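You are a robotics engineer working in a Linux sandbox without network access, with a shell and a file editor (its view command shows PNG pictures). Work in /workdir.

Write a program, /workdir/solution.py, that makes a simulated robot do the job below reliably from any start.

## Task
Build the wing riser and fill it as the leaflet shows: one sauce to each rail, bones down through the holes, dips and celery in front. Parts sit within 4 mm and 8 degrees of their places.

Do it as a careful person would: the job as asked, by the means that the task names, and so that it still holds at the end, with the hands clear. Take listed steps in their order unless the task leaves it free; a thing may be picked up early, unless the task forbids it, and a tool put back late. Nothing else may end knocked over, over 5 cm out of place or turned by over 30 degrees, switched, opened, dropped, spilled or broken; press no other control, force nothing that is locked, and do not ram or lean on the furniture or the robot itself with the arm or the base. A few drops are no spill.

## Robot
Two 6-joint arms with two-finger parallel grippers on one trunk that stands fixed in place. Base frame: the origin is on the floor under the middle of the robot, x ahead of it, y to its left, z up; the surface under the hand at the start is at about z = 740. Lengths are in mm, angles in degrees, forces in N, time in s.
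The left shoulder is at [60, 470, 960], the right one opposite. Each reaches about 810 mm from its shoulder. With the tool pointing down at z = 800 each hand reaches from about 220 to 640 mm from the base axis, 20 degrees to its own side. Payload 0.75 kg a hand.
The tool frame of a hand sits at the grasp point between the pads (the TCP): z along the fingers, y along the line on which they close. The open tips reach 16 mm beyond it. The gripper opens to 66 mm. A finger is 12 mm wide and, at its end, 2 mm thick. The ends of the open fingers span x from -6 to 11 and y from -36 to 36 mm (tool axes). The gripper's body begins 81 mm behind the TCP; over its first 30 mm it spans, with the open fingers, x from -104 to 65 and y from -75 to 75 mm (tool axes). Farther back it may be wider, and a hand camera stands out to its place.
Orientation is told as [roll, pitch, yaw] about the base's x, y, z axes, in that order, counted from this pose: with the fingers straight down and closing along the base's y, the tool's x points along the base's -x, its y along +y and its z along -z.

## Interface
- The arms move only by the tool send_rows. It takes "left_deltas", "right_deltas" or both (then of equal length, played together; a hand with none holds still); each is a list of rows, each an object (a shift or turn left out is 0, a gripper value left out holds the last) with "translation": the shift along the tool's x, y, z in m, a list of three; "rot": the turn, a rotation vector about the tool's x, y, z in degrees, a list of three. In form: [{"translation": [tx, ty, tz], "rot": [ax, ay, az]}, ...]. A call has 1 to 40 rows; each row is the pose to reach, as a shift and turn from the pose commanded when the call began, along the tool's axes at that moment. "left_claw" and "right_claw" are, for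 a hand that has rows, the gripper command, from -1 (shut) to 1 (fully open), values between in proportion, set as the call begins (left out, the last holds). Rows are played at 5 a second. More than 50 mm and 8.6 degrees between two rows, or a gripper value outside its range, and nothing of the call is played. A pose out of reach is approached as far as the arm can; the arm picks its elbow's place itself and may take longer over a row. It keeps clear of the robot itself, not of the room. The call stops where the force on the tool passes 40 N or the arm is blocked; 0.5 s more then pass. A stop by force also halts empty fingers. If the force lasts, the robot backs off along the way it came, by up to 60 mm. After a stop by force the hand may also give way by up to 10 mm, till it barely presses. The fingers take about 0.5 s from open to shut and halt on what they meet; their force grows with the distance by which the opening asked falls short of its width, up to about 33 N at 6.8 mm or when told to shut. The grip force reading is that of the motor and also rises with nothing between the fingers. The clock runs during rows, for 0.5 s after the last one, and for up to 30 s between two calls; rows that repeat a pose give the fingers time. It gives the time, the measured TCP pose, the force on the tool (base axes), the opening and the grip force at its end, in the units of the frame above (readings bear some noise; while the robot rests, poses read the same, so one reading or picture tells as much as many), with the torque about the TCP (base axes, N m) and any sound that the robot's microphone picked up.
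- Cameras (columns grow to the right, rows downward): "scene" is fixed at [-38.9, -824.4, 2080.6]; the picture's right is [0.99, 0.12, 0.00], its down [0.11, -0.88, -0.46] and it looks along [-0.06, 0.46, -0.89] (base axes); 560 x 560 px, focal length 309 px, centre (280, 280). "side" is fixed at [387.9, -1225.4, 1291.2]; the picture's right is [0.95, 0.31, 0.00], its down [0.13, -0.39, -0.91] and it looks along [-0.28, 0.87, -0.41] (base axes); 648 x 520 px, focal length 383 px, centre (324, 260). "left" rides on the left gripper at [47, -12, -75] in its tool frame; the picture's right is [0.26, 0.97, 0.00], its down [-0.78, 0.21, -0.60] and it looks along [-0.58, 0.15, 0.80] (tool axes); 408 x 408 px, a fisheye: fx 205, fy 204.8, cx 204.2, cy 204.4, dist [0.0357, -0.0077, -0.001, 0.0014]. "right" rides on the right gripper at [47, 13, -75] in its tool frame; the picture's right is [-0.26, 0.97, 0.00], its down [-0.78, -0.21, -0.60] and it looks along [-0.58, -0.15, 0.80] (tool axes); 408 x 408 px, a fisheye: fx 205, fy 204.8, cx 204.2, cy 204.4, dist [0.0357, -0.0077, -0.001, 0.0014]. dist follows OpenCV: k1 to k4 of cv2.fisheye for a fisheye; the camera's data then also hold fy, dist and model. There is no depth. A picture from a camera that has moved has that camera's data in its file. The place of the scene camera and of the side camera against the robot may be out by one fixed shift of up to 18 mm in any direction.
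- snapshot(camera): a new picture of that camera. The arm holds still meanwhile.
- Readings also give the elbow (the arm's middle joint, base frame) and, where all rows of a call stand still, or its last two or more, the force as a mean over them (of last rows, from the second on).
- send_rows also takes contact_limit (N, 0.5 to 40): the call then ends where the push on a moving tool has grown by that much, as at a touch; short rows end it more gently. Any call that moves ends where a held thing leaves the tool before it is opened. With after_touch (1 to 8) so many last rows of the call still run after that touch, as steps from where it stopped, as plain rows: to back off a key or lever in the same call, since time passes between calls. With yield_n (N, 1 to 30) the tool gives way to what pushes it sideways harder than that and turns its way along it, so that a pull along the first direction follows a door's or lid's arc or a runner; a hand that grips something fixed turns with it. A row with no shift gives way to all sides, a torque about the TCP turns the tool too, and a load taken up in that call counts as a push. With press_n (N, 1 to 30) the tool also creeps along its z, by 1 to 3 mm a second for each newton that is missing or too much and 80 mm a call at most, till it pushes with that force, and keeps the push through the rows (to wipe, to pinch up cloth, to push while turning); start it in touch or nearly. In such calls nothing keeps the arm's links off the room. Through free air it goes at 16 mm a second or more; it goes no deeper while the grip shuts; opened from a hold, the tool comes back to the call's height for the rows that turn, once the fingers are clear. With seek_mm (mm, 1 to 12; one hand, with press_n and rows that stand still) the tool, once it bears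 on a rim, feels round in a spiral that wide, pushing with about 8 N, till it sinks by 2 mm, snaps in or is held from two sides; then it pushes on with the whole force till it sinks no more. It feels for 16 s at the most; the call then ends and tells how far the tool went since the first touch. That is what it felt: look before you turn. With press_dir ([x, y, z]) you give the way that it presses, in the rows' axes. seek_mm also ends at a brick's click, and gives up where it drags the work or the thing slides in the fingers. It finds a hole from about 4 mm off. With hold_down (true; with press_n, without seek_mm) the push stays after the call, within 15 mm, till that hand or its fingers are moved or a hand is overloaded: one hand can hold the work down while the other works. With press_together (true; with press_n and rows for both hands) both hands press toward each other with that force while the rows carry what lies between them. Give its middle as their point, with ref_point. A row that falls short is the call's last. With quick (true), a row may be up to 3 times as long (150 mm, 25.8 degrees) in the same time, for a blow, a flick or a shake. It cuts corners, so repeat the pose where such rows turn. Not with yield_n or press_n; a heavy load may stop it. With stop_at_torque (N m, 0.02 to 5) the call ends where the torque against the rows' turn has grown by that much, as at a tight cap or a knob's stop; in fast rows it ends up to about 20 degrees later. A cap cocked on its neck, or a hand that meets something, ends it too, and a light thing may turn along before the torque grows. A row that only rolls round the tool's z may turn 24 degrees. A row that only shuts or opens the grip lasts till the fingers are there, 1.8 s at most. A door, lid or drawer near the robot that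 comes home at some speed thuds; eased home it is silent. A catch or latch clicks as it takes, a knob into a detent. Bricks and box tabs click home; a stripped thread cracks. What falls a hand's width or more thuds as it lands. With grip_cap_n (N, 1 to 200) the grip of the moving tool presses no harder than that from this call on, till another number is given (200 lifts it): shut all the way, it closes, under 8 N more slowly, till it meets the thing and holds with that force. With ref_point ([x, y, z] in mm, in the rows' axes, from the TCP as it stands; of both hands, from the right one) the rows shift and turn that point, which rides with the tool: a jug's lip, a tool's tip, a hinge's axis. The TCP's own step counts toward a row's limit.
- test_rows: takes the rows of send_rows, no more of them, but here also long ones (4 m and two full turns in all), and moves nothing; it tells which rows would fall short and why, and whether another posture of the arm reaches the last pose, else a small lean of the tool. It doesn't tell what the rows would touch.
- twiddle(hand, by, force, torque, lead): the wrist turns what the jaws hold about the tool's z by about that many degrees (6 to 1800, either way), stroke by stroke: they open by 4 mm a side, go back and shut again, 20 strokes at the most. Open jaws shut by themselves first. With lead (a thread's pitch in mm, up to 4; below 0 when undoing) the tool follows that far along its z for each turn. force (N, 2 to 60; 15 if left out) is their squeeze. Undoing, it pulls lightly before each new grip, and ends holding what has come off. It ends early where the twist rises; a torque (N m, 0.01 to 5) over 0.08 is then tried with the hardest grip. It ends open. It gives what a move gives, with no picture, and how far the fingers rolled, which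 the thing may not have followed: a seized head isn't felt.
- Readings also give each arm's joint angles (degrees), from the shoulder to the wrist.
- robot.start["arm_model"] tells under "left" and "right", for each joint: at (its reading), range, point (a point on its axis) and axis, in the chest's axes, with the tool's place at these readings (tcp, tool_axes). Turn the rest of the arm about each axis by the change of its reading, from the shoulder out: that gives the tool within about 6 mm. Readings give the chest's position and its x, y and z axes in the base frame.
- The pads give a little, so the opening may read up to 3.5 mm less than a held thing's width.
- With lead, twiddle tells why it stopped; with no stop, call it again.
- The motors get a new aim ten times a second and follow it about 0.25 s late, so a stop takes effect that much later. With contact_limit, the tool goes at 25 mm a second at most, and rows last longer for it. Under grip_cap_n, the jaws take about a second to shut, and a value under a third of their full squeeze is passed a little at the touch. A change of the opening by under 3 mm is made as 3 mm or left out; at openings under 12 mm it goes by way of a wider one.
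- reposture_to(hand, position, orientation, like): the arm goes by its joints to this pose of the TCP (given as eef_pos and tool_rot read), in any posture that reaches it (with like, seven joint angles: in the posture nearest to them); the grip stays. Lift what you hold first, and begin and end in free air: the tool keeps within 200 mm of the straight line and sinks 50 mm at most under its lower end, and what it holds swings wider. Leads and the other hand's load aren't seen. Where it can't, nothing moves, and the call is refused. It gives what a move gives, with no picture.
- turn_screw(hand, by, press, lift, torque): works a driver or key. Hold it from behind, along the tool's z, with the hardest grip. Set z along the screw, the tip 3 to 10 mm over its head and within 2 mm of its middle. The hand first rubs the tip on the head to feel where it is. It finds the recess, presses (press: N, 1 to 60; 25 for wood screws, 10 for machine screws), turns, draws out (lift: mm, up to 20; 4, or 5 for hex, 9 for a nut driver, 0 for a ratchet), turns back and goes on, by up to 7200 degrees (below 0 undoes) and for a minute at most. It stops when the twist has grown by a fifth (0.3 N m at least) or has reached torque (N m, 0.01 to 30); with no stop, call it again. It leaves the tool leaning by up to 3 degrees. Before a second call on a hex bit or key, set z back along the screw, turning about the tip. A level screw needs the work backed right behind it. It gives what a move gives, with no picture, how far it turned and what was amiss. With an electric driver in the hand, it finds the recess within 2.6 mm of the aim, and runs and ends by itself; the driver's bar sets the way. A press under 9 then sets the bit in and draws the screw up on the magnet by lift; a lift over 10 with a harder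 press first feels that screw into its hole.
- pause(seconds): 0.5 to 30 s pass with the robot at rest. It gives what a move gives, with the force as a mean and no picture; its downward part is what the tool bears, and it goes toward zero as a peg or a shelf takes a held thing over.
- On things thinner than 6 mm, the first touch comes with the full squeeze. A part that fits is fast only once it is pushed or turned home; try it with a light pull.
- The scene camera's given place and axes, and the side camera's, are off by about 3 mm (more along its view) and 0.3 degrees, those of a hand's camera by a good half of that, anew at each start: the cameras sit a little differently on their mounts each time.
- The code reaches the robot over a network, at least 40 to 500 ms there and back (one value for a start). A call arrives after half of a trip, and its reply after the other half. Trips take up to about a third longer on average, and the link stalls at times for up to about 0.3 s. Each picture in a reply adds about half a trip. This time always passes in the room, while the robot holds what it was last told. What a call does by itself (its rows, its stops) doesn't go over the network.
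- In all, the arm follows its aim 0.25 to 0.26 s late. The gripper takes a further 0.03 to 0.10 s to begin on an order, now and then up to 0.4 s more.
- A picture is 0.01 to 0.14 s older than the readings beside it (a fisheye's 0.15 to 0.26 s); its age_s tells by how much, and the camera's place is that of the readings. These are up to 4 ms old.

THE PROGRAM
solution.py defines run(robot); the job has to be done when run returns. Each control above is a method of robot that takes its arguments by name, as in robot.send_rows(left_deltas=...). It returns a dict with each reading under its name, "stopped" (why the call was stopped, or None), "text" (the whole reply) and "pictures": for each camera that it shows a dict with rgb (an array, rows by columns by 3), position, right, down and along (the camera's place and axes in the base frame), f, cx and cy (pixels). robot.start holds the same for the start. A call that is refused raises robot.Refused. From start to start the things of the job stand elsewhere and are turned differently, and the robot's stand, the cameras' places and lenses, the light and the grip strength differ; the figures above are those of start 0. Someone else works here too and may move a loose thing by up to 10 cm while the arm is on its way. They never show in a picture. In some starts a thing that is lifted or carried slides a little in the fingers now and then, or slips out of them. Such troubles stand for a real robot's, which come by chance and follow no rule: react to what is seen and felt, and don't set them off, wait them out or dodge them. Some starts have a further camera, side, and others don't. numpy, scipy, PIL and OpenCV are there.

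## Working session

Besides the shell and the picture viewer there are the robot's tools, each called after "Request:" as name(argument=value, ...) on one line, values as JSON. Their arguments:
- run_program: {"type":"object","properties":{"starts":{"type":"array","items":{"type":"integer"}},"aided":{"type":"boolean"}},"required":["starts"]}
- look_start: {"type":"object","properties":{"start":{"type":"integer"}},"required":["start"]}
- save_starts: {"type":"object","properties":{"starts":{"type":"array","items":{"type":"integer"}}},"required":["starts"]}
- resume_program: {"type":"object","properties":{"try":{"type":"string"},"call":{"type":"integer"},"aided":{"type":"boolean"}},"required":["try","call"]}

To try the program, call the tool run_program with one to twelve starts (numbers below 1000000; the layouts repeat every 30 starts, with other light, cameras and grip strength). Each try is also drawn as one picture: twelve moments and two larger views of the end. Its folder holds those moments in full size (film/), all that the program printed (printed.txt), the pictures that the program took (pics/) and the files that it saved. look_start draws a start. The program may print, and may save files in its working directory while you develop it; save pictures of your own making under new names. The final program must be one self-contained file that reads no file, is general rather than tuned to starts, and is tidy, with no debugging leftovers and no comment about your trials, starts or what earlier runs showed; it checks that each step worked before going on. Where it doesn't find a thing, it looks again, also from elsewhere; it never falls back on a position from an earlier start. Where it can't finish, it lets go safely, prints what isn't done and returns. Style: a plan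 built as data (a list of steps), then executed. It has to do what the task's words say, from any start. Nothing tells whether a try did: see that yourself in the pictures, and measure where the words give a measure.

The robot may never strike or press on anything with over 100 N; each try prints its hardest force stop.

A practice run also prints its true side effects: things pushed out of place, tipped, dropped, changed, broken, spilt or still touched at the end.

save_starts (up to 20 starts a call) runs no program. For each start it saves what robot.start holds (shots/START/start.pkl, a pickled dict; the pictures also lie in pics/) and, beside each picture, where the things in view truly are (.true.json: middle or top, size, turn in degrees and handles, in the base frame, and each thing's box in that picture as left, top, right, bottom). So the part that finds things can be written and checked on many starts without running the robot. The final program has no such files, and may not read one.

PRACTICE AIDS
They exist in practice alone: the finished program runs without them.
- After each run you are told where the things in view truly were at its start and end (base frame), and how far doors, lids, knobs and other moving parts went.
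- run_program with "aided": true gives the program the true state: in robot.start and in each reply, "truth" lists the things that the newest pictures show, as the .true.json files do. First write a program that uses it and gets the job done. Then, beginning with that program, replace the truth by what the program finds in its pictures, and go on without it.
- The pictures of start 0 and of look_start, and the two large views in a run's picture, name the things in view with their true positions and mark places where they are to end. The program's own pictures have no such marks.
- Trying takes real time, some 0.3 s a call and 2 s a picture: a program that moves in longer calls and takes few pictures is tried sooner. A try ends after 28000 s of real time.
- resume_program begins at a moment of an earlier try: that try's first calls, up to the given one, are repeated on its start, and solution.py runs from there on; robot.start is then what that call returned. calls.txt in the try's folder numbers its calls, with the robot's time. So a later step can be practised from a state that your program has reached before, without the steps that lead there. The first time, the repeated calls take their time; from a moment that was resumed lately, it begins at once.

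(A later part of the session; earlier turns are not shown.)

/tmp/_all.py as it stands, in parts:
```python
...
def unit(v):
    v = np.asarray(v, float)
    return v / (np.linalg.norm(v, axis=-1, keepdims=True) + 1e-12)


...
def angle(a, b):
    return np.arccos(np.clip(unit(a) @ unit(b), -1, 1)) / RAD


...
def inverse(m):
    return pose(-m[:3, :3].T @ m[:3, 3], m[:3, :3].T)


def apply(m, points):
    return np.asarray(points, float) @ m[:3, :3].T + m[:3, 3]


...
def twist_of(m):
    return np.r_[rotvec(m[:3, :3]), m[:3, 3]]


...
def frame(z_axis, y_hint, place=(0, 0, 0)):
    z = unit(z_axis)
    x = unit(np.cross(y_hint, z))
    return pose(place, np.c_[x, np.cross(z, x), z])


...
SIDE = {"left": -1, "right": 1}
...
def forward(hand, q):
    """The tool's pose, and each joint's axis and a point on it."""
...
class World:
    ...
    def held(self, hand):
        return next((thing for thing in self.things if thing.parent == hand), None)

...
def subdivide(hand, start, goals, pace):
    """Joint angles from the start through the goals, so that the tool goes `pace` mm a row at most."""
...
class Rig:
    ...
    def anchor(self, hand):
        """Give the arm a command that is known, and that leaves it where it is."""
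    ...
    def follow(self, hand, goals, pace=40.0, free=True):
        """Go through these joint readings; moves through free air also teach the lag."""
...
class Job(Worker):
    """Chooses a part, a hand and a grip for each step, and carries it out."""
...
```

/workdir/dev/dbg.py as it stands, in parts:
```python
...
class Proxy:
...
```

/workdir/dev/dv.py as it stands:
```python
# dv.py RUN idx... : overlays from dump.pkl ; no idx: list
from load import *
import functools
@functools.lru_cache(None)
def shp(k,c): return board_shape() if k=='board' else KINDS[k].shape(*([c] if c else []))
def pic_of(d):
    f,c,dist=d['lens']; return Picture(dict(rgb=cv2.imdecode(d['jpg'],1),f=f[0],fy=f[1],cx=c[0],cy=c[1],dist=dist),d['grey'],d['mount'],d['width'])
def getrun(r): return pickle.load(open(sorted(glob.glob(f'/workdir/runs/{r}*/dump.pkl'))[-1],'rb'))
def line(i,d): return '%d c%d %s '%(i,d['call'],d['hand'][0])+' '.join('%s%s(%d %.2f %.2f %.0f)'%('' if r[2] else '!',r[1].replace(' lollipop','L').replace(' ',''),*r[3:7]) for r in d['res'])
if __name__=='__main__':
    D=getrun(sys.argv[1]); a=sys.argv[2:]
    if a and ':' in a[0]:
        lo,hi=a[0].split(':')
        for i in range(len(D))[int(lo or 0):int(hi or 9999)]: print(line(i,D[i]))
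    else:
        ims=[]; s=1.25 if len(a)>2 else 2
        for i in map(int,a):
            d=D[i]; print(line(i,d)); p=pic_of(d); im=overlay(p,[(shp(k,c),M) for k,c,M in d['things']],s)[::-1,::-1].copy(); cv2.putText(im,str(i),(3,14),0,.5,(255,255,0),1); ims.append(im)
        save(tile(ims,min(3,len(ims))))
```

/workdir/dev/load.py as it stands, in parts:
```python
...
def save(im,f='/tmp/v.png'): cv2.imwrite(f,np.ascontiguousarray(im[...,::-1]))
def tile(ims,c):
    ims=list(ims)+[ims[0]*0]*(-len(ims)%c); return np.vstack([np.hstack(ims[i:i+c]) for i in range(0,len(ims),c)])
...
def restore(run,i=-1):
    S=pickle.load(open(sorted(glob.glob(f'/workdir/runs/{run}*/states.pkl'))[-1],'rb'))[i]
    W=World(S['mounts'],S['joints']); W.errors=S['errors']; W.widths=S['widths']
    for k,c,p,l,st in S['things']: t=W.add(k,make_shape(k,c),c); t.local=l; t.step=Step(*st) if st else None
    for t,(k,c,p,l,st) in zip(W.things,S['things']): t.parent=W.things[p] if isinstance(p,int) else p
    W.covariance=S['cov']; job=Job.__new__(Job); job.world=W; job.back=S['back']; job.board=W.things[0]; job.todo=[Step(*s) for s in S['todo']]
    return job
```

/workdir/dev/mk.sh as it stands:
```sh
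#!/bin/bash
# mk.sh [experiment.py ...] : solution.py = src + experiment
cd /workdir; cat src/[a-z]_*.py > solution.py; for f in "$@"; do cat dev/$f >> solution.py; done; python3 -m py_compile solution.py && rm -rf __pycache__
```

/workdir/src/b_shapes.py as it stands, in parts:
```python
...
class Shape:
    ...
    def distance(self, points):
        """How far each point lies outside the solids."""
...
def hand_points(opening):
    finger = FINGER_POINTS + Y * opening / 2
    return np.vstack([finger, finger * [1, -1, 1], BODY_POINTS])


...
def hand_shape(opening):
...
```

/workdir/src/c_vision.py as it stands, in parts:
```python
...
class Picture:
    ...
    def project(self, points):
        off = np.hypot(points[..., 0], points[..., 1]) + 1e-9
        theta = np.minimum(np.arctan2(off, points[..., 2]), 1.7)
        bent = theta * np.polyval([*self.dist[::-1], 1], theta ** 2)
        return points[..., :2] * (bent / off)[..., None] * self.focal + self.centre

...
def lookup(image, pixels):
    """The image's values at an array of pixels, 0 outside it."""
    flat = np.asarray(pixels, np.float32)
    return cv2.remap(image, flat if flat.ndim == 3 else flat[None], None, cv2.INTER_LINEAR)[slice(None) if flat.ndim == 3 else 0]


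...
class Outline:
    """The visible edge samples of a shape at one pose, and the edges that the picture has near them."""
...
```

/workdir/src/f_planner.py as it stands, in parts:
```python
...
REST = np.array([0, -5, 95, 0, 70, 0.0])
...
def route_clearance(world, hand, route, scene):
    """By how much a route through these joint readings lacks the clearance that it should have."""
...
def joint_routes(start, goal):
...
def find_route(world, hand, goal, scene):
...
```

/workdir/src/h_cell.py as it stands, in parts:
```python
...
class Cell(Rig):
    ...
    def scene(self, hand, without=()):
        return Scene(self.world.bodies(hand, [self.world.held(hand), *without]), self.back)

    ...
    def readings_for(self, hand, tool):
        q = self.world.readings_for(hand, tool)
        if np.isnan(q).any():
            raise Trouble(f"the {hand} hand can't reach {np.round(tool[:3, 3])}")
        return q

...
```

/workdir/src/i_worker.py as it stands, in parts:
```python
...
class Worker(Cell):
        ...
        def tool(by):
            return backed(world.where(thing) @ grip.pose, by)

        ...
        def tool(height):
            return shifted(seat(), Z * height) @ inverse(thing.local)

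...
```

View /workdir/runs/013_start3/film.png

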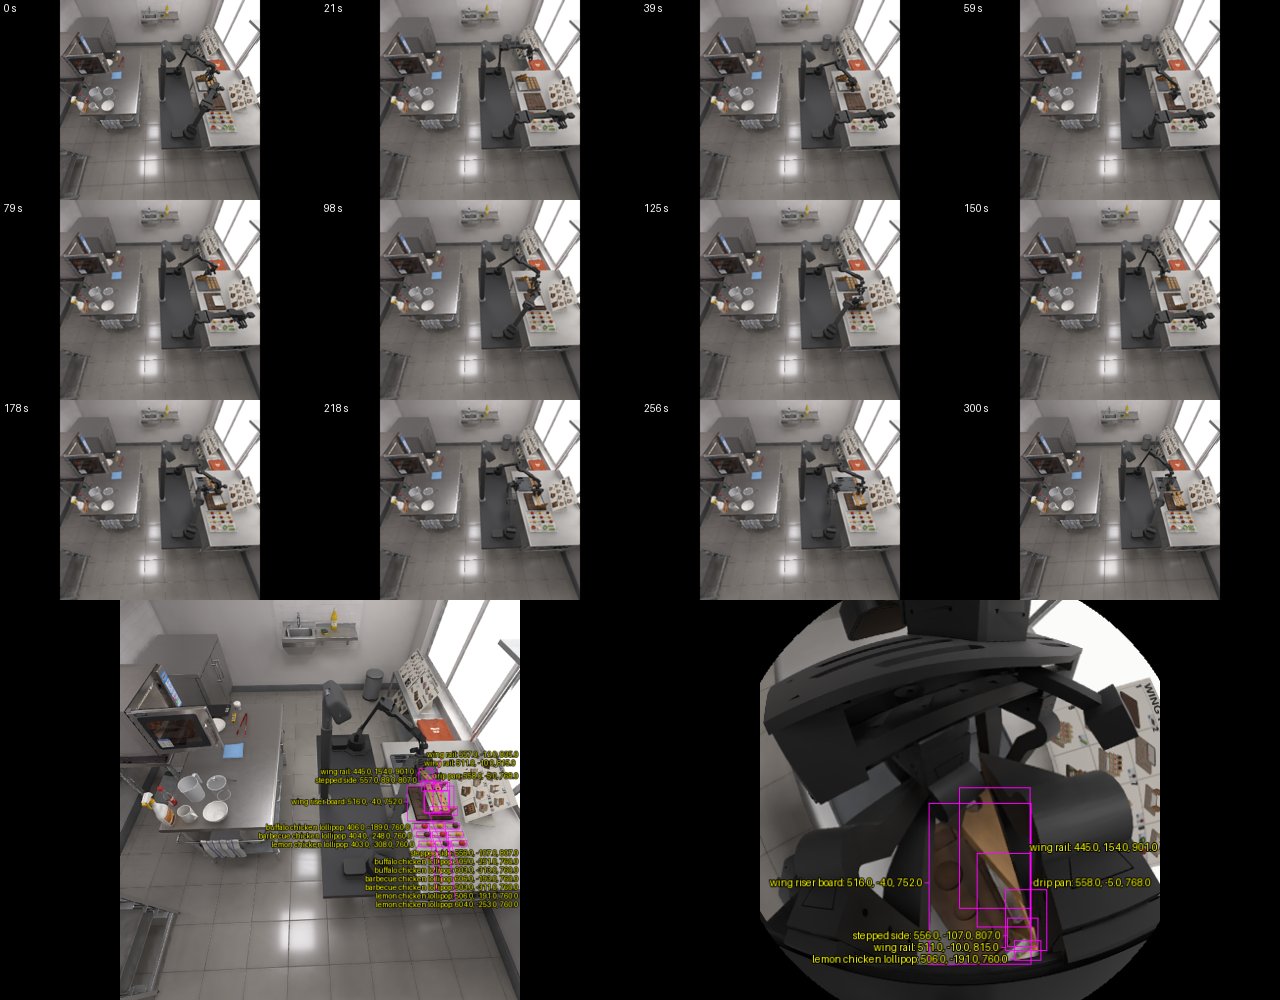

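```bash
cd /workdir; tail -12 runs/013_start3/log.txt | grep -v "\^" | cut -c1-150; tail -8 runs/013_start3/calls.txt | cut -c1-150; cd dev; python3 -c "
from load import *
j=restore('013_start3'); W=j.world
for h in SIDE: print(h,W.joints[h],W.tool(h)[:3].round(2).tolist(),W.widths[h],W.held(h), W.errors[h][:6])
L=apply(W.tool('left'),hand_points(W.widths['left'])); R=hand_shape(35).distance(apply(inverse(W.tool('right')),L)); print(R.min(), hand_points(35)[R.argmin()], apply(inverse(W.tool('right')),L)[R.argmin()])
"; python3 dv.py 013_start0 158 159 160 | cut -c1-200
```

```text
    self.travel(giver, meeting_pose @ inverse(thing.local))
  File "solution.py", line 1259, in travel
    self.follow(hand, route, pace=28 if self.world.held(hand) else 42)
  File "solution.py", line 1205, in follow
    self.send(hand, rows + rows[-1:])
  File "solution.py", line 1188, in send
    raise Trouble(f"the {hand} arm was stopped: {why}")
<run_path>.Trouble: the left arm was stopped: stopped in row 17 (left hand): the arm was blocked (hand on the other arm); the commanded pose is now th

223 290.1 s send_rows
224 291.1 s send_rows
225 292.2 s send_rows
226 293.2 s send_rows
227 294.6 s send_rows
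228 294.7 s snapshot
229 299.0 s send_rows
230 299.8 s reposture_to
left [ 28.14  20.14 100.5   42.08  45.75  97.53] [[0.13, -0.99, 0.08, 444.31], [-0.78, -0.15, -0.6, 160.46], [0.61, 0.02, -0.79, 909.07]] 35.4 rail [-0.69 -0.49  0.72  2.37 -0.28  0.44]
right [ 64.4  67.1  12.3 -19.9  56.8 170. ] [[-0.13, 0.79, 0.6, 419.63], [0.85, -0.22, 0.48, 170.11], [0.51, 0.57, -0.65, 947.55]] 24.1 None [ 1.69  0.19  0.23 -5.    0.1  -5.6 ]
-4.138082881379773 [ 57.25  26.   -74.  ] [ 16.33  35.07 -42.14]
158 c478 r board(19 0.89 0.83 2) redL(50 0.94 0.88 1) !side(0 0.00 0.00 0) !rail(0 0.00 0.00 0) !pan(0 0.00 0.00 0) greencup(46 0.59 0.64 1) palecup(17 0.88 0.63 0)
159 c481 r !board(0 0.00 0.00 0) redL(54 0.81 0.79 1) !side(0 0.00 0.00 0) !pan(0 0.00 0.00 0) greencup(50 0.54 0.57 4) !palecup(9 0.89 0.72 0) celery(14 1.00 1.00 0)
160 c483 r !board(0 0.00 0.00 0) redL(55 0.67 0.71 0) !side(0 0.00 0.00 0) !pan(0 0.00 0.00 0) !greencup(39 0.33 0.40 0) !palecup(0 0.00 0.00 0) !celery(8 1.00 1.00 0)
```

View /tmp/v.png

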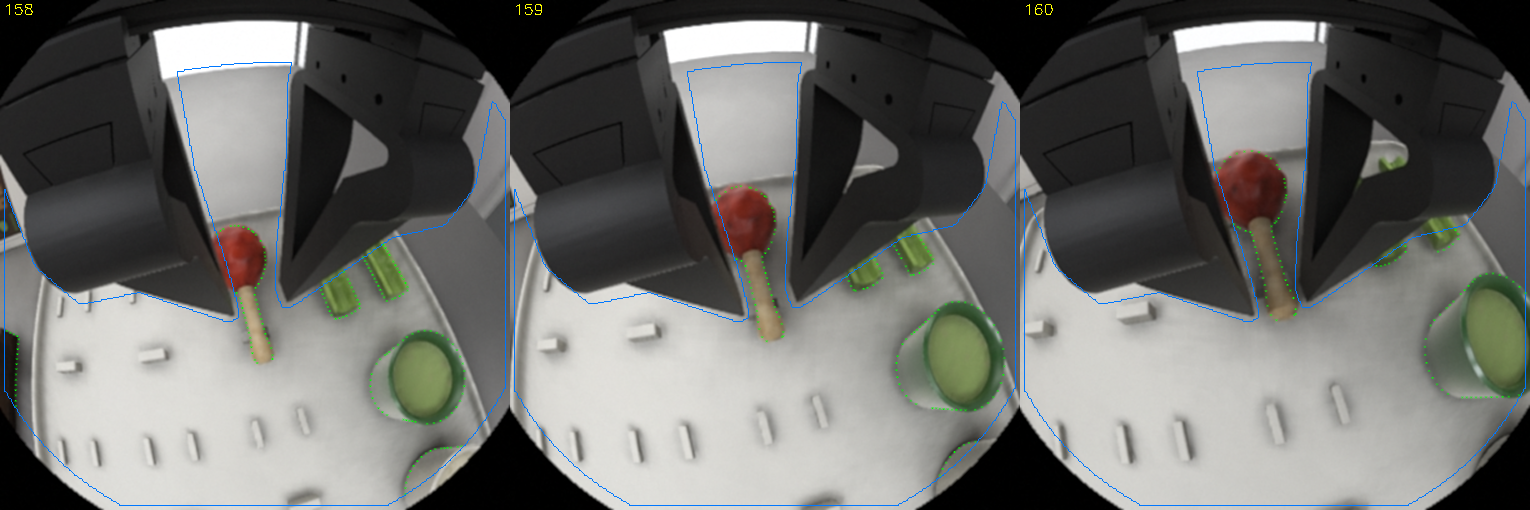

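```bash
cd /workdir; sed -n 196,214p runs/013_start3/calls.txt | tr '\n' ';'; cd dev; python3 -c "
from dv import *
S=pickle.load(open('/workdir/runs/013_start3/states.pkl','rb'))
for s in S[3:]: print(s['call'],s['joints']['right'],s['command']['right'])
D=getrun('013_start3'); j=restore('013_start3',4); W=j.world
for i in range(61,74):
    d=D[i]
    if d['hand']=='right': print(i,d['call'],W.readings_for('right',d['camera']@inverse(d['mount'])))
# rests
D=getrun('013_start0'); j=restore('013_start0',0); W=j.world
L=[t for t in W.things if t.kind=='lollipop']
ims=[]
for i in (158,160):
  d=D[i]; p=pic_of(d); back=inverse(d['camera'])
  for t in L:
    c=t.local[:3,3]
    if abs(c[1]+308)<8 and abs(c[0]-520)<20 or abs(c[1]+251)<8 and c[0]>600:
      ax=unit(t.local[:3,2]*[1,1,0]); ay=np.cross(Z,ax)
      for z in (744,752):
        u,v=np.meshgrid(np.arange(-70,30,.25),np.arange(-25,25,.25))
        P=np.array([c[0],c[1],z])+u[...,None]*ax+v[...,None]*ay
        px=p.project(apply(back,P)).astype(np.float32); im=cv2.remap(p.rgb,px,None,cv2.INTER_CUBIC)
        for k in range(0,400,40): cv2.line(im,(k,0),(k,8),(255,0,0))
        for k in range(20,200,40): cv2.line(im,(0,k),(8,k),(255,0,0))
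        cv2.putText(im,'%d z%d eye %s'%(i,z,np.round(d['camera'][:3,3]-[c[0],c[1],744])),(10,190),0,.45,(255,0,0)); ims.append(im)
save(tile(ims,4))
"
```

```text
196 257.3 s snapshot;197 258.6 s send_rows;198 258.7 s snapshot;199 259.0 s snapshot;200 260.1 s send_rows;201 261.7 s send_rows;202 262.7 s send_rows;203 263.9 s send_rows;204 263.9 s snapshot;205 264.2 s snapshot;206 265.5 s send_rows;207 267.5 s send_rows;208 267.6 s snapshot;209 267.8 s snapshot;210 272.1 s send_rows;211 272.9 s send_rows;212 274.7 s send_rows;213 275.9 s send_rows;214 282.3 s send_rows;131 [ 82.39  55.6   65.43 -69.07  54.28 124.96] [ 0.23 -5.1  94.01 -0.02 70.   -0.09]
178 [ 81.07  49.11  78.93 -66.16  51.66 128.13] [-0.66 -5.35 95.08  0.26 70.41 -0.68]
211 [ 62.7   63.64  13.32 -22.69  65.27 170.44] [-1.41 -7.47 95.84  0.76 71.   -1.43]
230 [ 64.4  67.1  12.3 -19.9  56.8 170. ] [-1.66 -5.6  96.08  1.01 71.22 -1.68]
66 196 [ 79.54  70.09  32.24 -51.96  66.8   98.45]
68 199 [ 79.55  69.96  32.57 -52.06  66.65  98.58]
70 205 [ 79.61  70.04  32.54 -52.15  66.74  98.58]
72 209 [ 79.61  69.93  32.81 -52.21  66.6   98.68]
```

View /tmp/v.png

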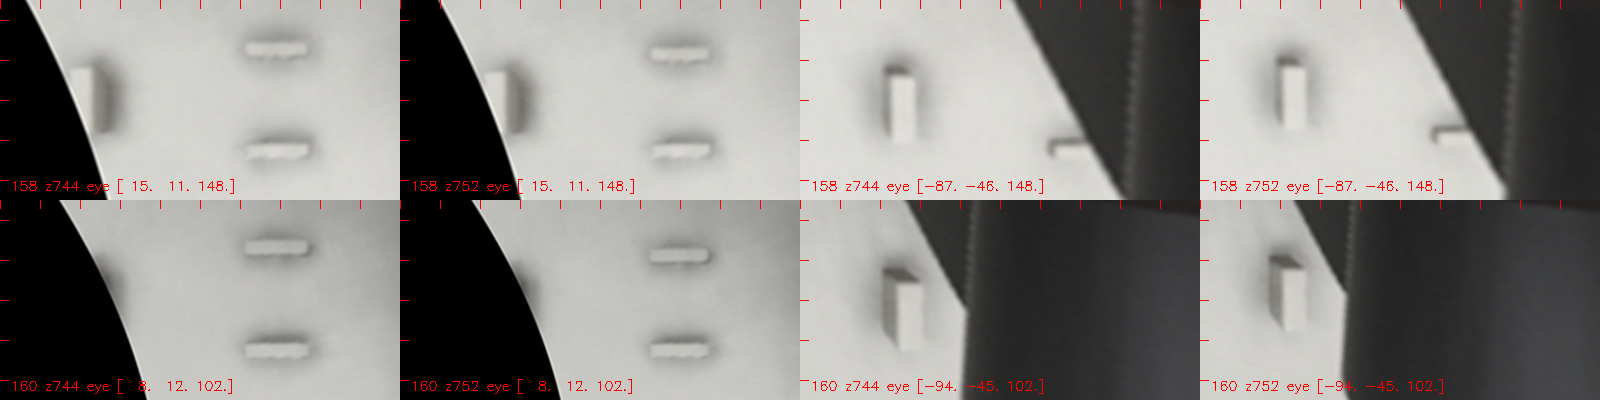

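```bash
cd /workdir/dev; python3 -c "
from dv import *
j=restore('013_start3',5); W=j.world
W.joints['right']=np.array([79.61,69.93,32.81,-52.21,66.6,98.68])
print(W.joints['left'],W.tool('left')[:3,3],W.tool('right')[:3,3])
r=find_route(W,'right',REST,j.scene('right')); print(np.array(r))
rows=subdivide('right',W.joints['right'],r,42); print(len(rows)); 
for q in rows[:22:2]: print(q,forward('right',q)[0][:3,3])
S=pickle.load(open('/workdir/runs/013_start3/states.pkl','rb'))
print(forward('right',S[5]['joints']['right'])[0])
"; grep -n "210\b" /workdir/runs/013_start3/printed.txt | head; ls /workdir/runs/013_start3 /workdir/runs/013_start3/film
```

```text
[ 30.95  55.2   45.53  36.66  62.6  106.06] [557.12  53.04 873.95] [309.78 151.86 826.36]
[[ 0. -5. 95.  0. 70.  0.]]
22
[ 75.99  66.52  35.64 -49.84  66.75  94.19] [352.05 121.17 829.35]
[ 68.75  59.71  41.29 -45.09  67.06  85.22] [411.61  74.82 860.27]
[ 61.52  52.9   46.94 -40.34  67.37  76.25] [461.77  20.21 890.56]
[ 54.28  46.09  52.6  -35.6   67.68  67.28] [501.29 -40.57 919.85]
[ 47.04  39.28  58.25 -30.85  67.99  58.31] [ 529.4  -105.25  947.79]
[ 39.8   32.47  63.91 -26.11  68.3   49.34] [ 545.83 -171.46  974.03]
[ 32.57  25.65  69.56 -21.36  68.61  40.37] [ 550.83 -236.87  998.27]
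[ 25.33  18.84  75.21 -16.61  68.92  31.4 ] [ 545.16 -299.3  1020.24]
[ 18.09  12.03  80.87 -11.87  69.23  22.43] [ 530.01 -356.84 1039.72]
[10.86  5.22 86.52 -7.12 69.54 13.46] [ 506.94 -407.91 1056.51]
[ 3.62 -1.59 92.17 -2.37 69.85  4.49] [ 477.76 -451.36 1070.46]
[[  0.09   0.81   0.59 446.3 ]
 [  0.86  -0.36   0.37 125.9 ]
 [  0.51   0.47  -0.72 963.3 ]
 [  0.     0.     0.     1.  ]]
/workdir/runs/013_start3:
calls.txt
dump.pkl
film
film.png
log.txt
pics
printed.txt
solution.py
states.pkl

/workdir/runs/013_start3/film:
00_0s.png
01_21s.png
02_39s.png
03_59s.png
04_79s.png
05_98s.png
06_125s.png
07_150s.png
08_178s.png
09_218s.png
10_256s.png
11_300s.png
```

```bash
cd /workdir/dev; python3 -c "
from dv import *
j=restore('013_start3',5); W=j.world
q0=W.joints['right']=np.array([79.61,69.93,32.81,-52.21,66.6,98.68]); print(W.widths)
for i,r in enumerate(joint_routes(q0,REST)):
    if i>20: break
    rows=subdivide('right',q0,r[1:],42); print(i,len(rows),round(route_clearance(W,'right',r,j.scene('right')),1),end=' | ')
"; grep -n "" /workdir/runs/013_start3/calls.txt | head -3; cd ..;python3 - <<'EOF'
import cv2,numpy as np
ims=[cv2.imread('/workdir/runs/013_start3/film/'+f) for f in ('10_256s.png','11_300s.png')]
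print(ims[0].shape)
cv2.imwrite('/tmp/v.png',np.hstack([cv2.resize(i[100:380,280:540],None,fx=2.2,fy=2.2,interpolation=cv2.INTER_CUBIC) for i in ims]))
EOF
```

```text
{'left': 44.9, 'right': 24.1}
0 22 0.0 | 1 25 0.0 | 2 26 0.0 | 3 26 0.0 | 4 28 0.0 | 5 30 0.0 | 6 31 0.0 | 7 30 0.0 | 8 34 0.0 | 9 37 0.0 | 10 40 1.5 | 11 39 16.9 | 12 28 0.0 | 13 44 0.0 | 14 42 0.0 | 15 30 0.0 | 16 49 0.0 | 17 48 0.0 | 18 35 0.0 | 19 25 0.0 | 20 27 20.1 | 1:1 0.8 s reposture_to
2:2 1.6 s reposture_to
3:3 4.7 s send_rows
(400, 640, 3)
```

View /tmp/v.png

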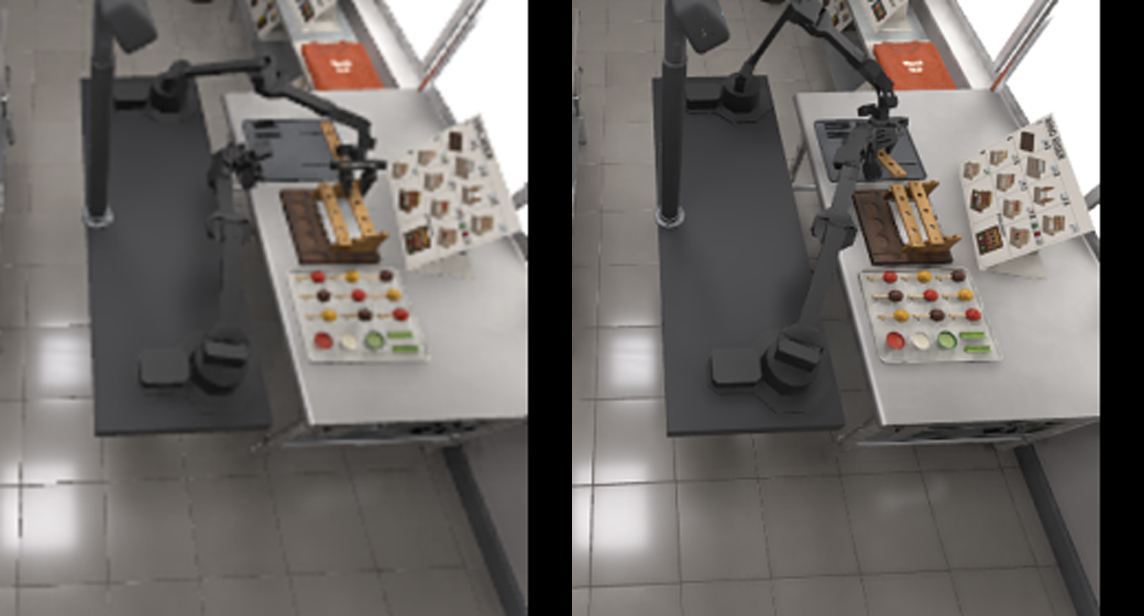

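```bash
cd /workdir/dev; python3 -c "
from dv import *
j=restore('013_start3',5); W=j.world; E=forward('right',W.joints['right'])[0]
q0=W.joints['right']=np.array([79.61,69.93,32.81,-52.21,66.6,98.68]); print(forward('right',q0)[0], twist_of(inverse(forward('right',q0)[0])@E))
for i,r in enumerate(joint_routes(q0,REST)):
    if i>18: break
    rows=subdivide('right',q0,r[1:],42); d=[np.abs(twist_of(inverse(E)@forward('right',q)[0])) for q in rows]; k=np.argmin([x[3:].sum()+3*x[:3].sum() for x in d]); print(i,len(rows),k,d[k].round(),end=' | ')
print(twist_of(inverse(forward('right',q0)[0])@forward('right',REST)[0]))
import json
for f in sorted(glob.glob('/workdir/runs/013_start3/pics/*_right.json'))[-5:]:
    d=json.load(open(f)); print(f[-16:],d['position'],d['along'])
"
```

```text
[[ -0.65  -0.04   0.76 319.26]
 [  0.09   0.99   0.13 140.69]
 [ -0.76   0.15  -0.64 813.78]
 [  0.     0.     0.     1.  ]] [   2.23   20.84  109.66 -196.74    2.83   -0.35]
0 22 3 [ 11.  25. 110. 112.  20.  30.] | 1 25 5 [  7.  24. 108.  86.   1.   1.] | 2 26 4 [  9.  25. 109. 100.  19.  21.] | 3 26 5 [  2.  22. 107.  54.  22.  16.] | 4 28 5 [  0.  21. 106.  46.  21.  24.] | 5 30 6 [  5.  18. 103.  13.  10.  74.] | 6 31 5 [  3.  22. 107.  61.   2.  19.] | 7 30 8 [ 13.  14.  99.  28.  11. 127.] | 8 34 2 [  9.  16. 104.   7. 130.  32.] | 9 37 2 [ 10.  15. 103.   1. 124.  42.] | 10 40 4 [ 1. 29. 99. 95. 13. 28.] | 11 39 0 [  2.  21. 110.  75. 178.  39.] | 12 28 2 [  4.  20. 108.  45. 139.  21.] | 13 44 5 [ 8. 23. 97. 34. 17. 27.] | 14 42 2 [  8.  17. 105.  16. 138.  20.] | 15 30 2 [  8.  17. 105.  16. 138.  20.] | 16 49 7 [ 17.  15.  93.  35.   8. 127.] | 17 48 2 [ 10.  16. 104.   3. 127.  36.] | 18 35 2 [ 10.  16. 104.   3. 127.  36.] | [   8.54   29.71   -3.1  -345.27 -569.31 -137.09]
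s/205_right.json [229.5, 166.7, 857.9] [0.9907, -0.1086, -0.0827]
s/227_right.json [231.4, 148.0, 829.7] [0.9898, -0.1016, -0.1002]
s/230_right.json [231.3, 148.0, 829.5] [0.9898, -0.1013, -0.1001]
s/236_right.json [231.1, 148.0, 829.1] [0.99, -0.1002, -0.0998]
s/240_right.json [230.9, 147.9, 828.9] [0.99, -0.0996, -0.0996]
```

```bash
cd /workdir; sed -n '110,133p;146,149p;176,179p' runs/013_start3/calls.txt | tr '\n' ';'; cd dev; python3 -c "
from dv import *
for r in ('013_start3','013_start0'):
  S=pickle.load(open(f'/workdir/runs/{r}/states.pkl','rb'))
  for s in S[:7]: print(s['call'],s['joints']['right'].round(),s['command']['right'].round(),s['joints']['left'].round(),s['command']['left'].round())
D=getrun('013_start3'); j=restore('013_start3',4); W=j.world
for i in range(31,61):
    d=D[i]
    if d['hand']=='right': print(i,d['call'],W.readings_for('right',d['camera']@inverse(d['mount'])).round())
"
```

```text
110 154.4 s send_rows;111 154.4 s snapshot;112 159.3 s send_rows;113 167.1 s send_rows;114 167.2 s snapshot;115 167.4 s snapshot;116 168.8 s send_rows;117 168.8 s snapshot;118 169.3 s snapshot;119 170.5 s send_rows;120 171.5 s send_rows;121 172.7 s send_rows;122 173.7 s send_rows;123 175.3 s send_rows;124 176.2 s send_rows;125 176.3 s snapshot;126 176.6 s snapshot;127 178.0 s send_rows;128 179.6 s send_rows;129 179.6 s snapshot;130 179.9 s snapshot;131 182.5 s send_rows;132 183.9 s send_rows;133 185.2 s send_rows;146 208.5 s send_rows;147 208.6 s snapshot;148 208.8 s snapshot;149 210.0 s send_rows;176 231.4 s snapshot;177 232.7 s send_rows;178 234.0 s send_rows;179 235.6 s send_rows;18 [ 0. -5. 94. -0. 71.  0.] [-0. -6. 95. -0. 70. -0.] [ 0. -6. 96. -0. 70.  0.] [-0. -7. 95.  0. 70. -0.]
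46 [ 0. -5. 94. -0. 71.  0.] [-0. -6. 95. -0. 70. -0.] [ 40.  53.  58.  27.  52. 114.] [ 39.  50.  58.  28.  52. 113.]
97 [ 52.  42.  93. -87.  45. 131.] [ 52.  40.  93. -87.  46. 132.] [-0. -5. 95.  0. 70. -1.] [-0. -6. 95. -0. 70. -0.]
131 [ 82.  56.  65. -69.  54. 125.] [ 0. -5. 94. -0. 70. -0.] [ 42.  55.  42. -11.  76.  42.] [ 42.  53.  41. -10.  76.  42.]
178 [ 81.  49.  79. -66.  52. 128.] [-1. -5. 95.  0. 70. -1.] [ 36.  50.  56.  28.  59. 112.] [ 36.  47.  56.  28.  59. 112.]
211 [ 63.  64.  13. -23.  65. 170.] [-1. -7. 96.  1. 71. -1.] [ 31.  55.  46.  37.  63. 106.] [ 31.  53.  45.  37.  63. 106.]
230 [ 64.  67.  12. -20.  57. 170.] [-2. -6. 96.  1. 71. -2.] [ 28.  20. 101.  42.  46.  98.] [ 28.  19. 100.  42.  46.  97.]
18 [ 0. -5. 95. -0. 70.  0.] [-0. -6. 95. -0. 70. -0.] [ 0. -5. 95. -0. 70.  0.] [-0. -6. 95.  0. 70. -0.]
49 [ 0. -6. 96. -0. 70.  0.] [-0. -6. 95. -0. 70. -0.] [ 38.  49.  63.  30.  54. 108.] [ 37.  47.  64.  31.  54. 108.]
95 [ 57.  42.  92. -85.  49. 126.] [ 58.  40.  92. -85.  49. 126.] [ 0. -5. 95. -0. 70.  0.] [-0. -7. 95. -0. 70. -0.]
130 [-0. -6. 95.  0. 70. -0.] [-0. -6. 95.  0. 70. -0.] [40. 50. 51. -8. 72. 38.] [40. 48. 51. -8. 72. 39.]
161 [-0. -5. 95.  0. 70. -1.] [ 0. -5. 93.  0. 70. -1.] [ 37.  50.  55.  29.  62. 112.] [ 36.  48.  55.  29.  62. 112.]
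196 [ 0. -5. 95. -0. 70. -0.] [-0. -6. 95.  0. 70. -0.] [ 29.  52.  51.  41.  64. 100.] [ 29.  50.  51.  41.  63. 100.]
245 [21. 53. 62. 73. 59. 76.] [21. 51. 61. 73. 59. 76.] [ 0. -5. 95. -0. 70. -0.] [-0. -7. 95.  0. 70.  0.]
36 115 [ 68.  56.  56. -60.  55. 120.]
38 118 [ 68.  56.  56. -59.  55. 120.]
40 126 [ 68.  56.  56. -59.  55. 120.]
42 130 [ 68.  56.  56. -59.  55. 120.]
48 148 [ 80.  69.  30. -55.  65. 104.]
50 151 [ 80.  70.  29. -54.  65. 104.]
52 159 [ 80.  70.  29. -54.  65. 104.]
54 162 [ 80.  70.  29. -54.  66. 104.]
56 165 [ 80.  70.  29. -54.  66. 104.]
58 172 [ 80.  70.  29. -54.  65. 104.]
60 176 [ 80.  69.  29. -54.  65. 104.]
```

```bash
cd /workdir; cat > dev/ex8.py <<'EOF'
def run(robot):
    global ROBOT
    ROBOT=Proxy(robot); job=Job(ROBOT); W=job.world
    for h in SIDE: job.follow(h,[REST])
    def test(h,goals):
        rows=subdivide(h,job.command[h],goals,42)[:40]; back=inverse(forward(h,job.command[h])[0])
        tw=[twist_of(back@forward(h,q)[0]) for q in rows]
        r=robot.test_rows(**{h+'_deltas':[{"translation":(t[3:]/1000).tolist(),"rot":t[:3].tolist()} for t in tw]})
        print('TEST',len(rows),{k:v for k,v in r.items() if k not in job.reply or k in('text','stopped')})
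    a=np.array([68,45,56,-60,55,120.]); b=np.array([95,45,65,-69,54,125.])
    test('right',[a]); job.follow('right',[a]); print(job.reply['text'][:150])
    test('right',[b]); job.follow('right',[b]); print(W.joints['right'],job.reply['stopped'],job.reply['text'][:300]); job.anchor('right')
    job.follow('right',[a]); print(W.joints['right'],job.reply['stopped'],job.reply['text'][:100])
    test('left',[a])
EOF
dev/mk.sh dbg.py ex8.py
```

```text
(no output)
```

Request:
run_program(starts=[3])

```text
start 3: the program ran to its end; ended at 19 s after 11 calls; force stops 0; side effects: none; picture: runs/014_start3/film.png
truly, at the start (base frame, mm): wing riser board middle [516.0, -4.0, 752.0], turned -90.0 degrees; drip pan middle [415.0, 268.0, 752.0], turned -90.0 degrees; stepped side middle [419.0, 427.0, 802.0], turned -90.0 degrees; stepped side middle [419.0, 383.0, 802.0], turned -90.0 degrees; wing rail middle [520.0, 315.0, 757.0], turned -90.0 degrees; buffalo chicken lollipop middle [505.0, -251.0, 760.0], turned -91.0 degrees; buffalo chicken lollipop middle [603.0, -313.0, 760.0], turned -91.0 degrees; buffalo chicken lollipop middle [406.0, -189.0, 760.0], turned -91.0 degrees; wing rail middle [576.0, 315.0, 757.0], turned -90.0 degrees; barbecue chicken lollipop middle [606.0, -193.0, 760.0], turned -91.0 degrees; barbecue chicken lollipop middle [404.0, -248.0, 760.0], turned -91.0 degrees; barbecue chicken lollipop middle [503.0, -311.0, 760.0], turned -91.0 degrees; wing rail middle [632.0, 315.0, 757.0], turned -90.0 degrees; lemon chicken lollipop middle [403.0, -308.0, 760.0], turned -91.0 degrees; lemon chicken lollipop middle [506.0, -191.0, 760.0], turned -91.0 degrees; lemon chicken lollipop middle [604.0, -253.0,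 760.0], turned -91.0 degrees
truly, at the end (base frame, mm): wing riser board middle [516.0, -4.0, 752.0], turned -90.0 degrees; drip pan middle [415.0, 268.0, 752.0], turned -90.0 degrees; stepped side middle [419.0, 427.0, 802.0], turned -90.0 degrees; stepped side middle [419.0, 383.0, 802.0], turned -90.0 degrees; wing rail middle [520.0, 315.0, 757.0], turned -90.0 degrees; buffalo chicken lollipop middle [505.0, -251.0, 760.0], turned -91.0 degrees; buffalo chicken lollipop middle [603.0, -313.0, 760.0], turned -91.0 degrees; buffalo chicken lollipop middle [406.0, -189.0, 760.0], turned -91.0 degrees; wing rail middle [576.0, 315.0, 757.0], turned -90.0 degrees; barbecue chicken lollipop middle [606.0, -193.0, 760.0], turned -91.0 degrees; barbecue chicken lollipop middle [404.0, -248.0, 760.0], turned -91.0 degrees; barbecue chicken lollipop middle [503.0, -311.0, 760.0], turned -91.0 degrees; wing rail middle [632.0, 315.0, 757.0], turned -90.0 degrees; lemon chicken lollipop middle [403.0, -308.0, 760.0], turned -91.0 degrees; lemon chicken lollipop middle [506.0, -191.0, 760.0], turned -91.0 degrees; lemon chicken lollipop middle [604.0, -253.0, 760.0], turned -91.0 degrees
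TEST 20 {'stopped': None, 'text': 'every row is in reach', 'every row is in reach': ''}
time: 13.0
left_eef_pos: [460.4, 469.7, 1079.2]
left_tool_rot: [0.5, -20.1, -0.2]
left_ft_force: [2.8, 0.3, 0.8]
left_ft_torque: [-0.02, 0.01, -0.01]

TEST 8 {'stopped': None, 'text': 'every row is in reach', 'every row is in reach': ''}
[ 95.2  45.4  64.5 -69.2  53.9 125.3] None time: 15.7
left_eef_pos: [460.2, 469.8, 1079.1]
left_tool_rot: [0.5, -20.1, -0.2]
left_ft_force: [3.3, 0.0, 0.9]
left_ft_torque: [-0.06, 0.04, 0.03]
left_gripper_width: 66.0
left_finger_force: 0.1
left_joint angles: [0.3, -5.3, 0.0, 94.8, -0.6, 70.4, 0.3]
left_elbow: [92.1, 470.1, 1264.0]
right_eef_
[ 67.6  45.   54.9 -59.6  55.2 119.3] None time: 19.1
left_eef_pos: [460.0, 469.9, 1079.2]
left_tool_rot: [0.5, -20.1, -0.2]
left_ft_force: [2.
TEST 20 {'stopped': None, 'text': 'left hand would fall short: row 16, 17, 18, 19, 20 (row 16: the arm would meet the other arm; short by 24.0 mm and 2.0 degrees; no clear posture reaches the last pose from here; it does with the tool turned by [-8.0, -29.0, -3.0] degrees about the base axes)', 'left hand would fall short': 'row 16, 17, 18, 19, 20 (row 16: the arm would meet the other arm; short by 24.0 mm and 2.0 degrees; no clear posture reaches the last pose from here; it does with the tool turned by [-8.0, -29.0, -3.0] degrees about the base axes)'}
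```

```bash
cd /workdir/dev; cat > crops.py <<'EOF'
from dv import *
def crops(D,kind,colour,idx=None,size=200,n=8,mm=45,maxd=260,draw=False):
    out=[]
    for i,d in enumerate(D):
        if idx and i not in idx: continue
        for j,(k,c,M) in enumerate(d['things']):
            if k!=kind or (colour and c!=colour): continue
            sh=shp(k,c); m=apply(M,sh.middle)
            if m[2]<20 or np.linalg.norm(m)>maxd or angle(m,Z)>48: continue
            out.append((i,j,m))
    res=[]
    for i,j,m in out:
        p=pic_of(D[i])
        if lookup(p.clear,p.project(m)[None])[0]<1: continue
        res.append((i,j,m,p))
        if len(res)>40: break
    ims=[]
    for i,j,m,p in [res[k] for k in np.unique(np.linspace(0,len(res)-1,n).astype(int))] if res else []:
        up=inverse(D[i]['camera'])[:3,2]; F=frame(m,-up+1e-3); u,v=np.meshgrid(*[np.linspace(-mm,mm,size)]*2)
        P=m+u[...,None]*F[:3,0]+v[...,None]*F[:3,1]
        im=cv2.remap(p.rgb,p.project(P).astype(np.float32),None,cv2.INTER_CUBIC)
        if draw:
            B=[(shp(k,c),M) for k,c,M in D[i]['things']]; o=Outline(p,*B[j],B[:j]+B[j+1:],np.eye(6)*.01)
            if o.count>=6:
                q=apply(inverse(F)@B[j][1],B[j][0].points[o.index]); q=q[:,:2]/q[:,2:]*np.linalg.norm(m)
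                for a in (q+mm)/(2*mm)*(size-1): cv2.circle(im,tuple(np.round(a*16).astype(int).tolist()),12,(0,0,255),-1,cv2.LINE_AA,4)
        cv2.putText(im,'%d d%.0f'%(i,np.linalg.norm(m)),(2,12),0,.4,(255,255,0)); ims.append(im)
    return ims+[np.zeros((size,size,3),np.uint8)]*(n-len(ims))
if __name__=='__main__':
    D=getrun(sys.argv[1]); ims=[]
    for a in sys.argv[2:]:
        k,_,c=a.partition(':'); ims+=crops(D,k,c or None,draw=bool(os.environ.get('DRAW')))
    save(tile(ims,8))
EOF
python3 crops.py 013_start0 cup:pale cup:red cup:green celery
```

```text
(no output)
```

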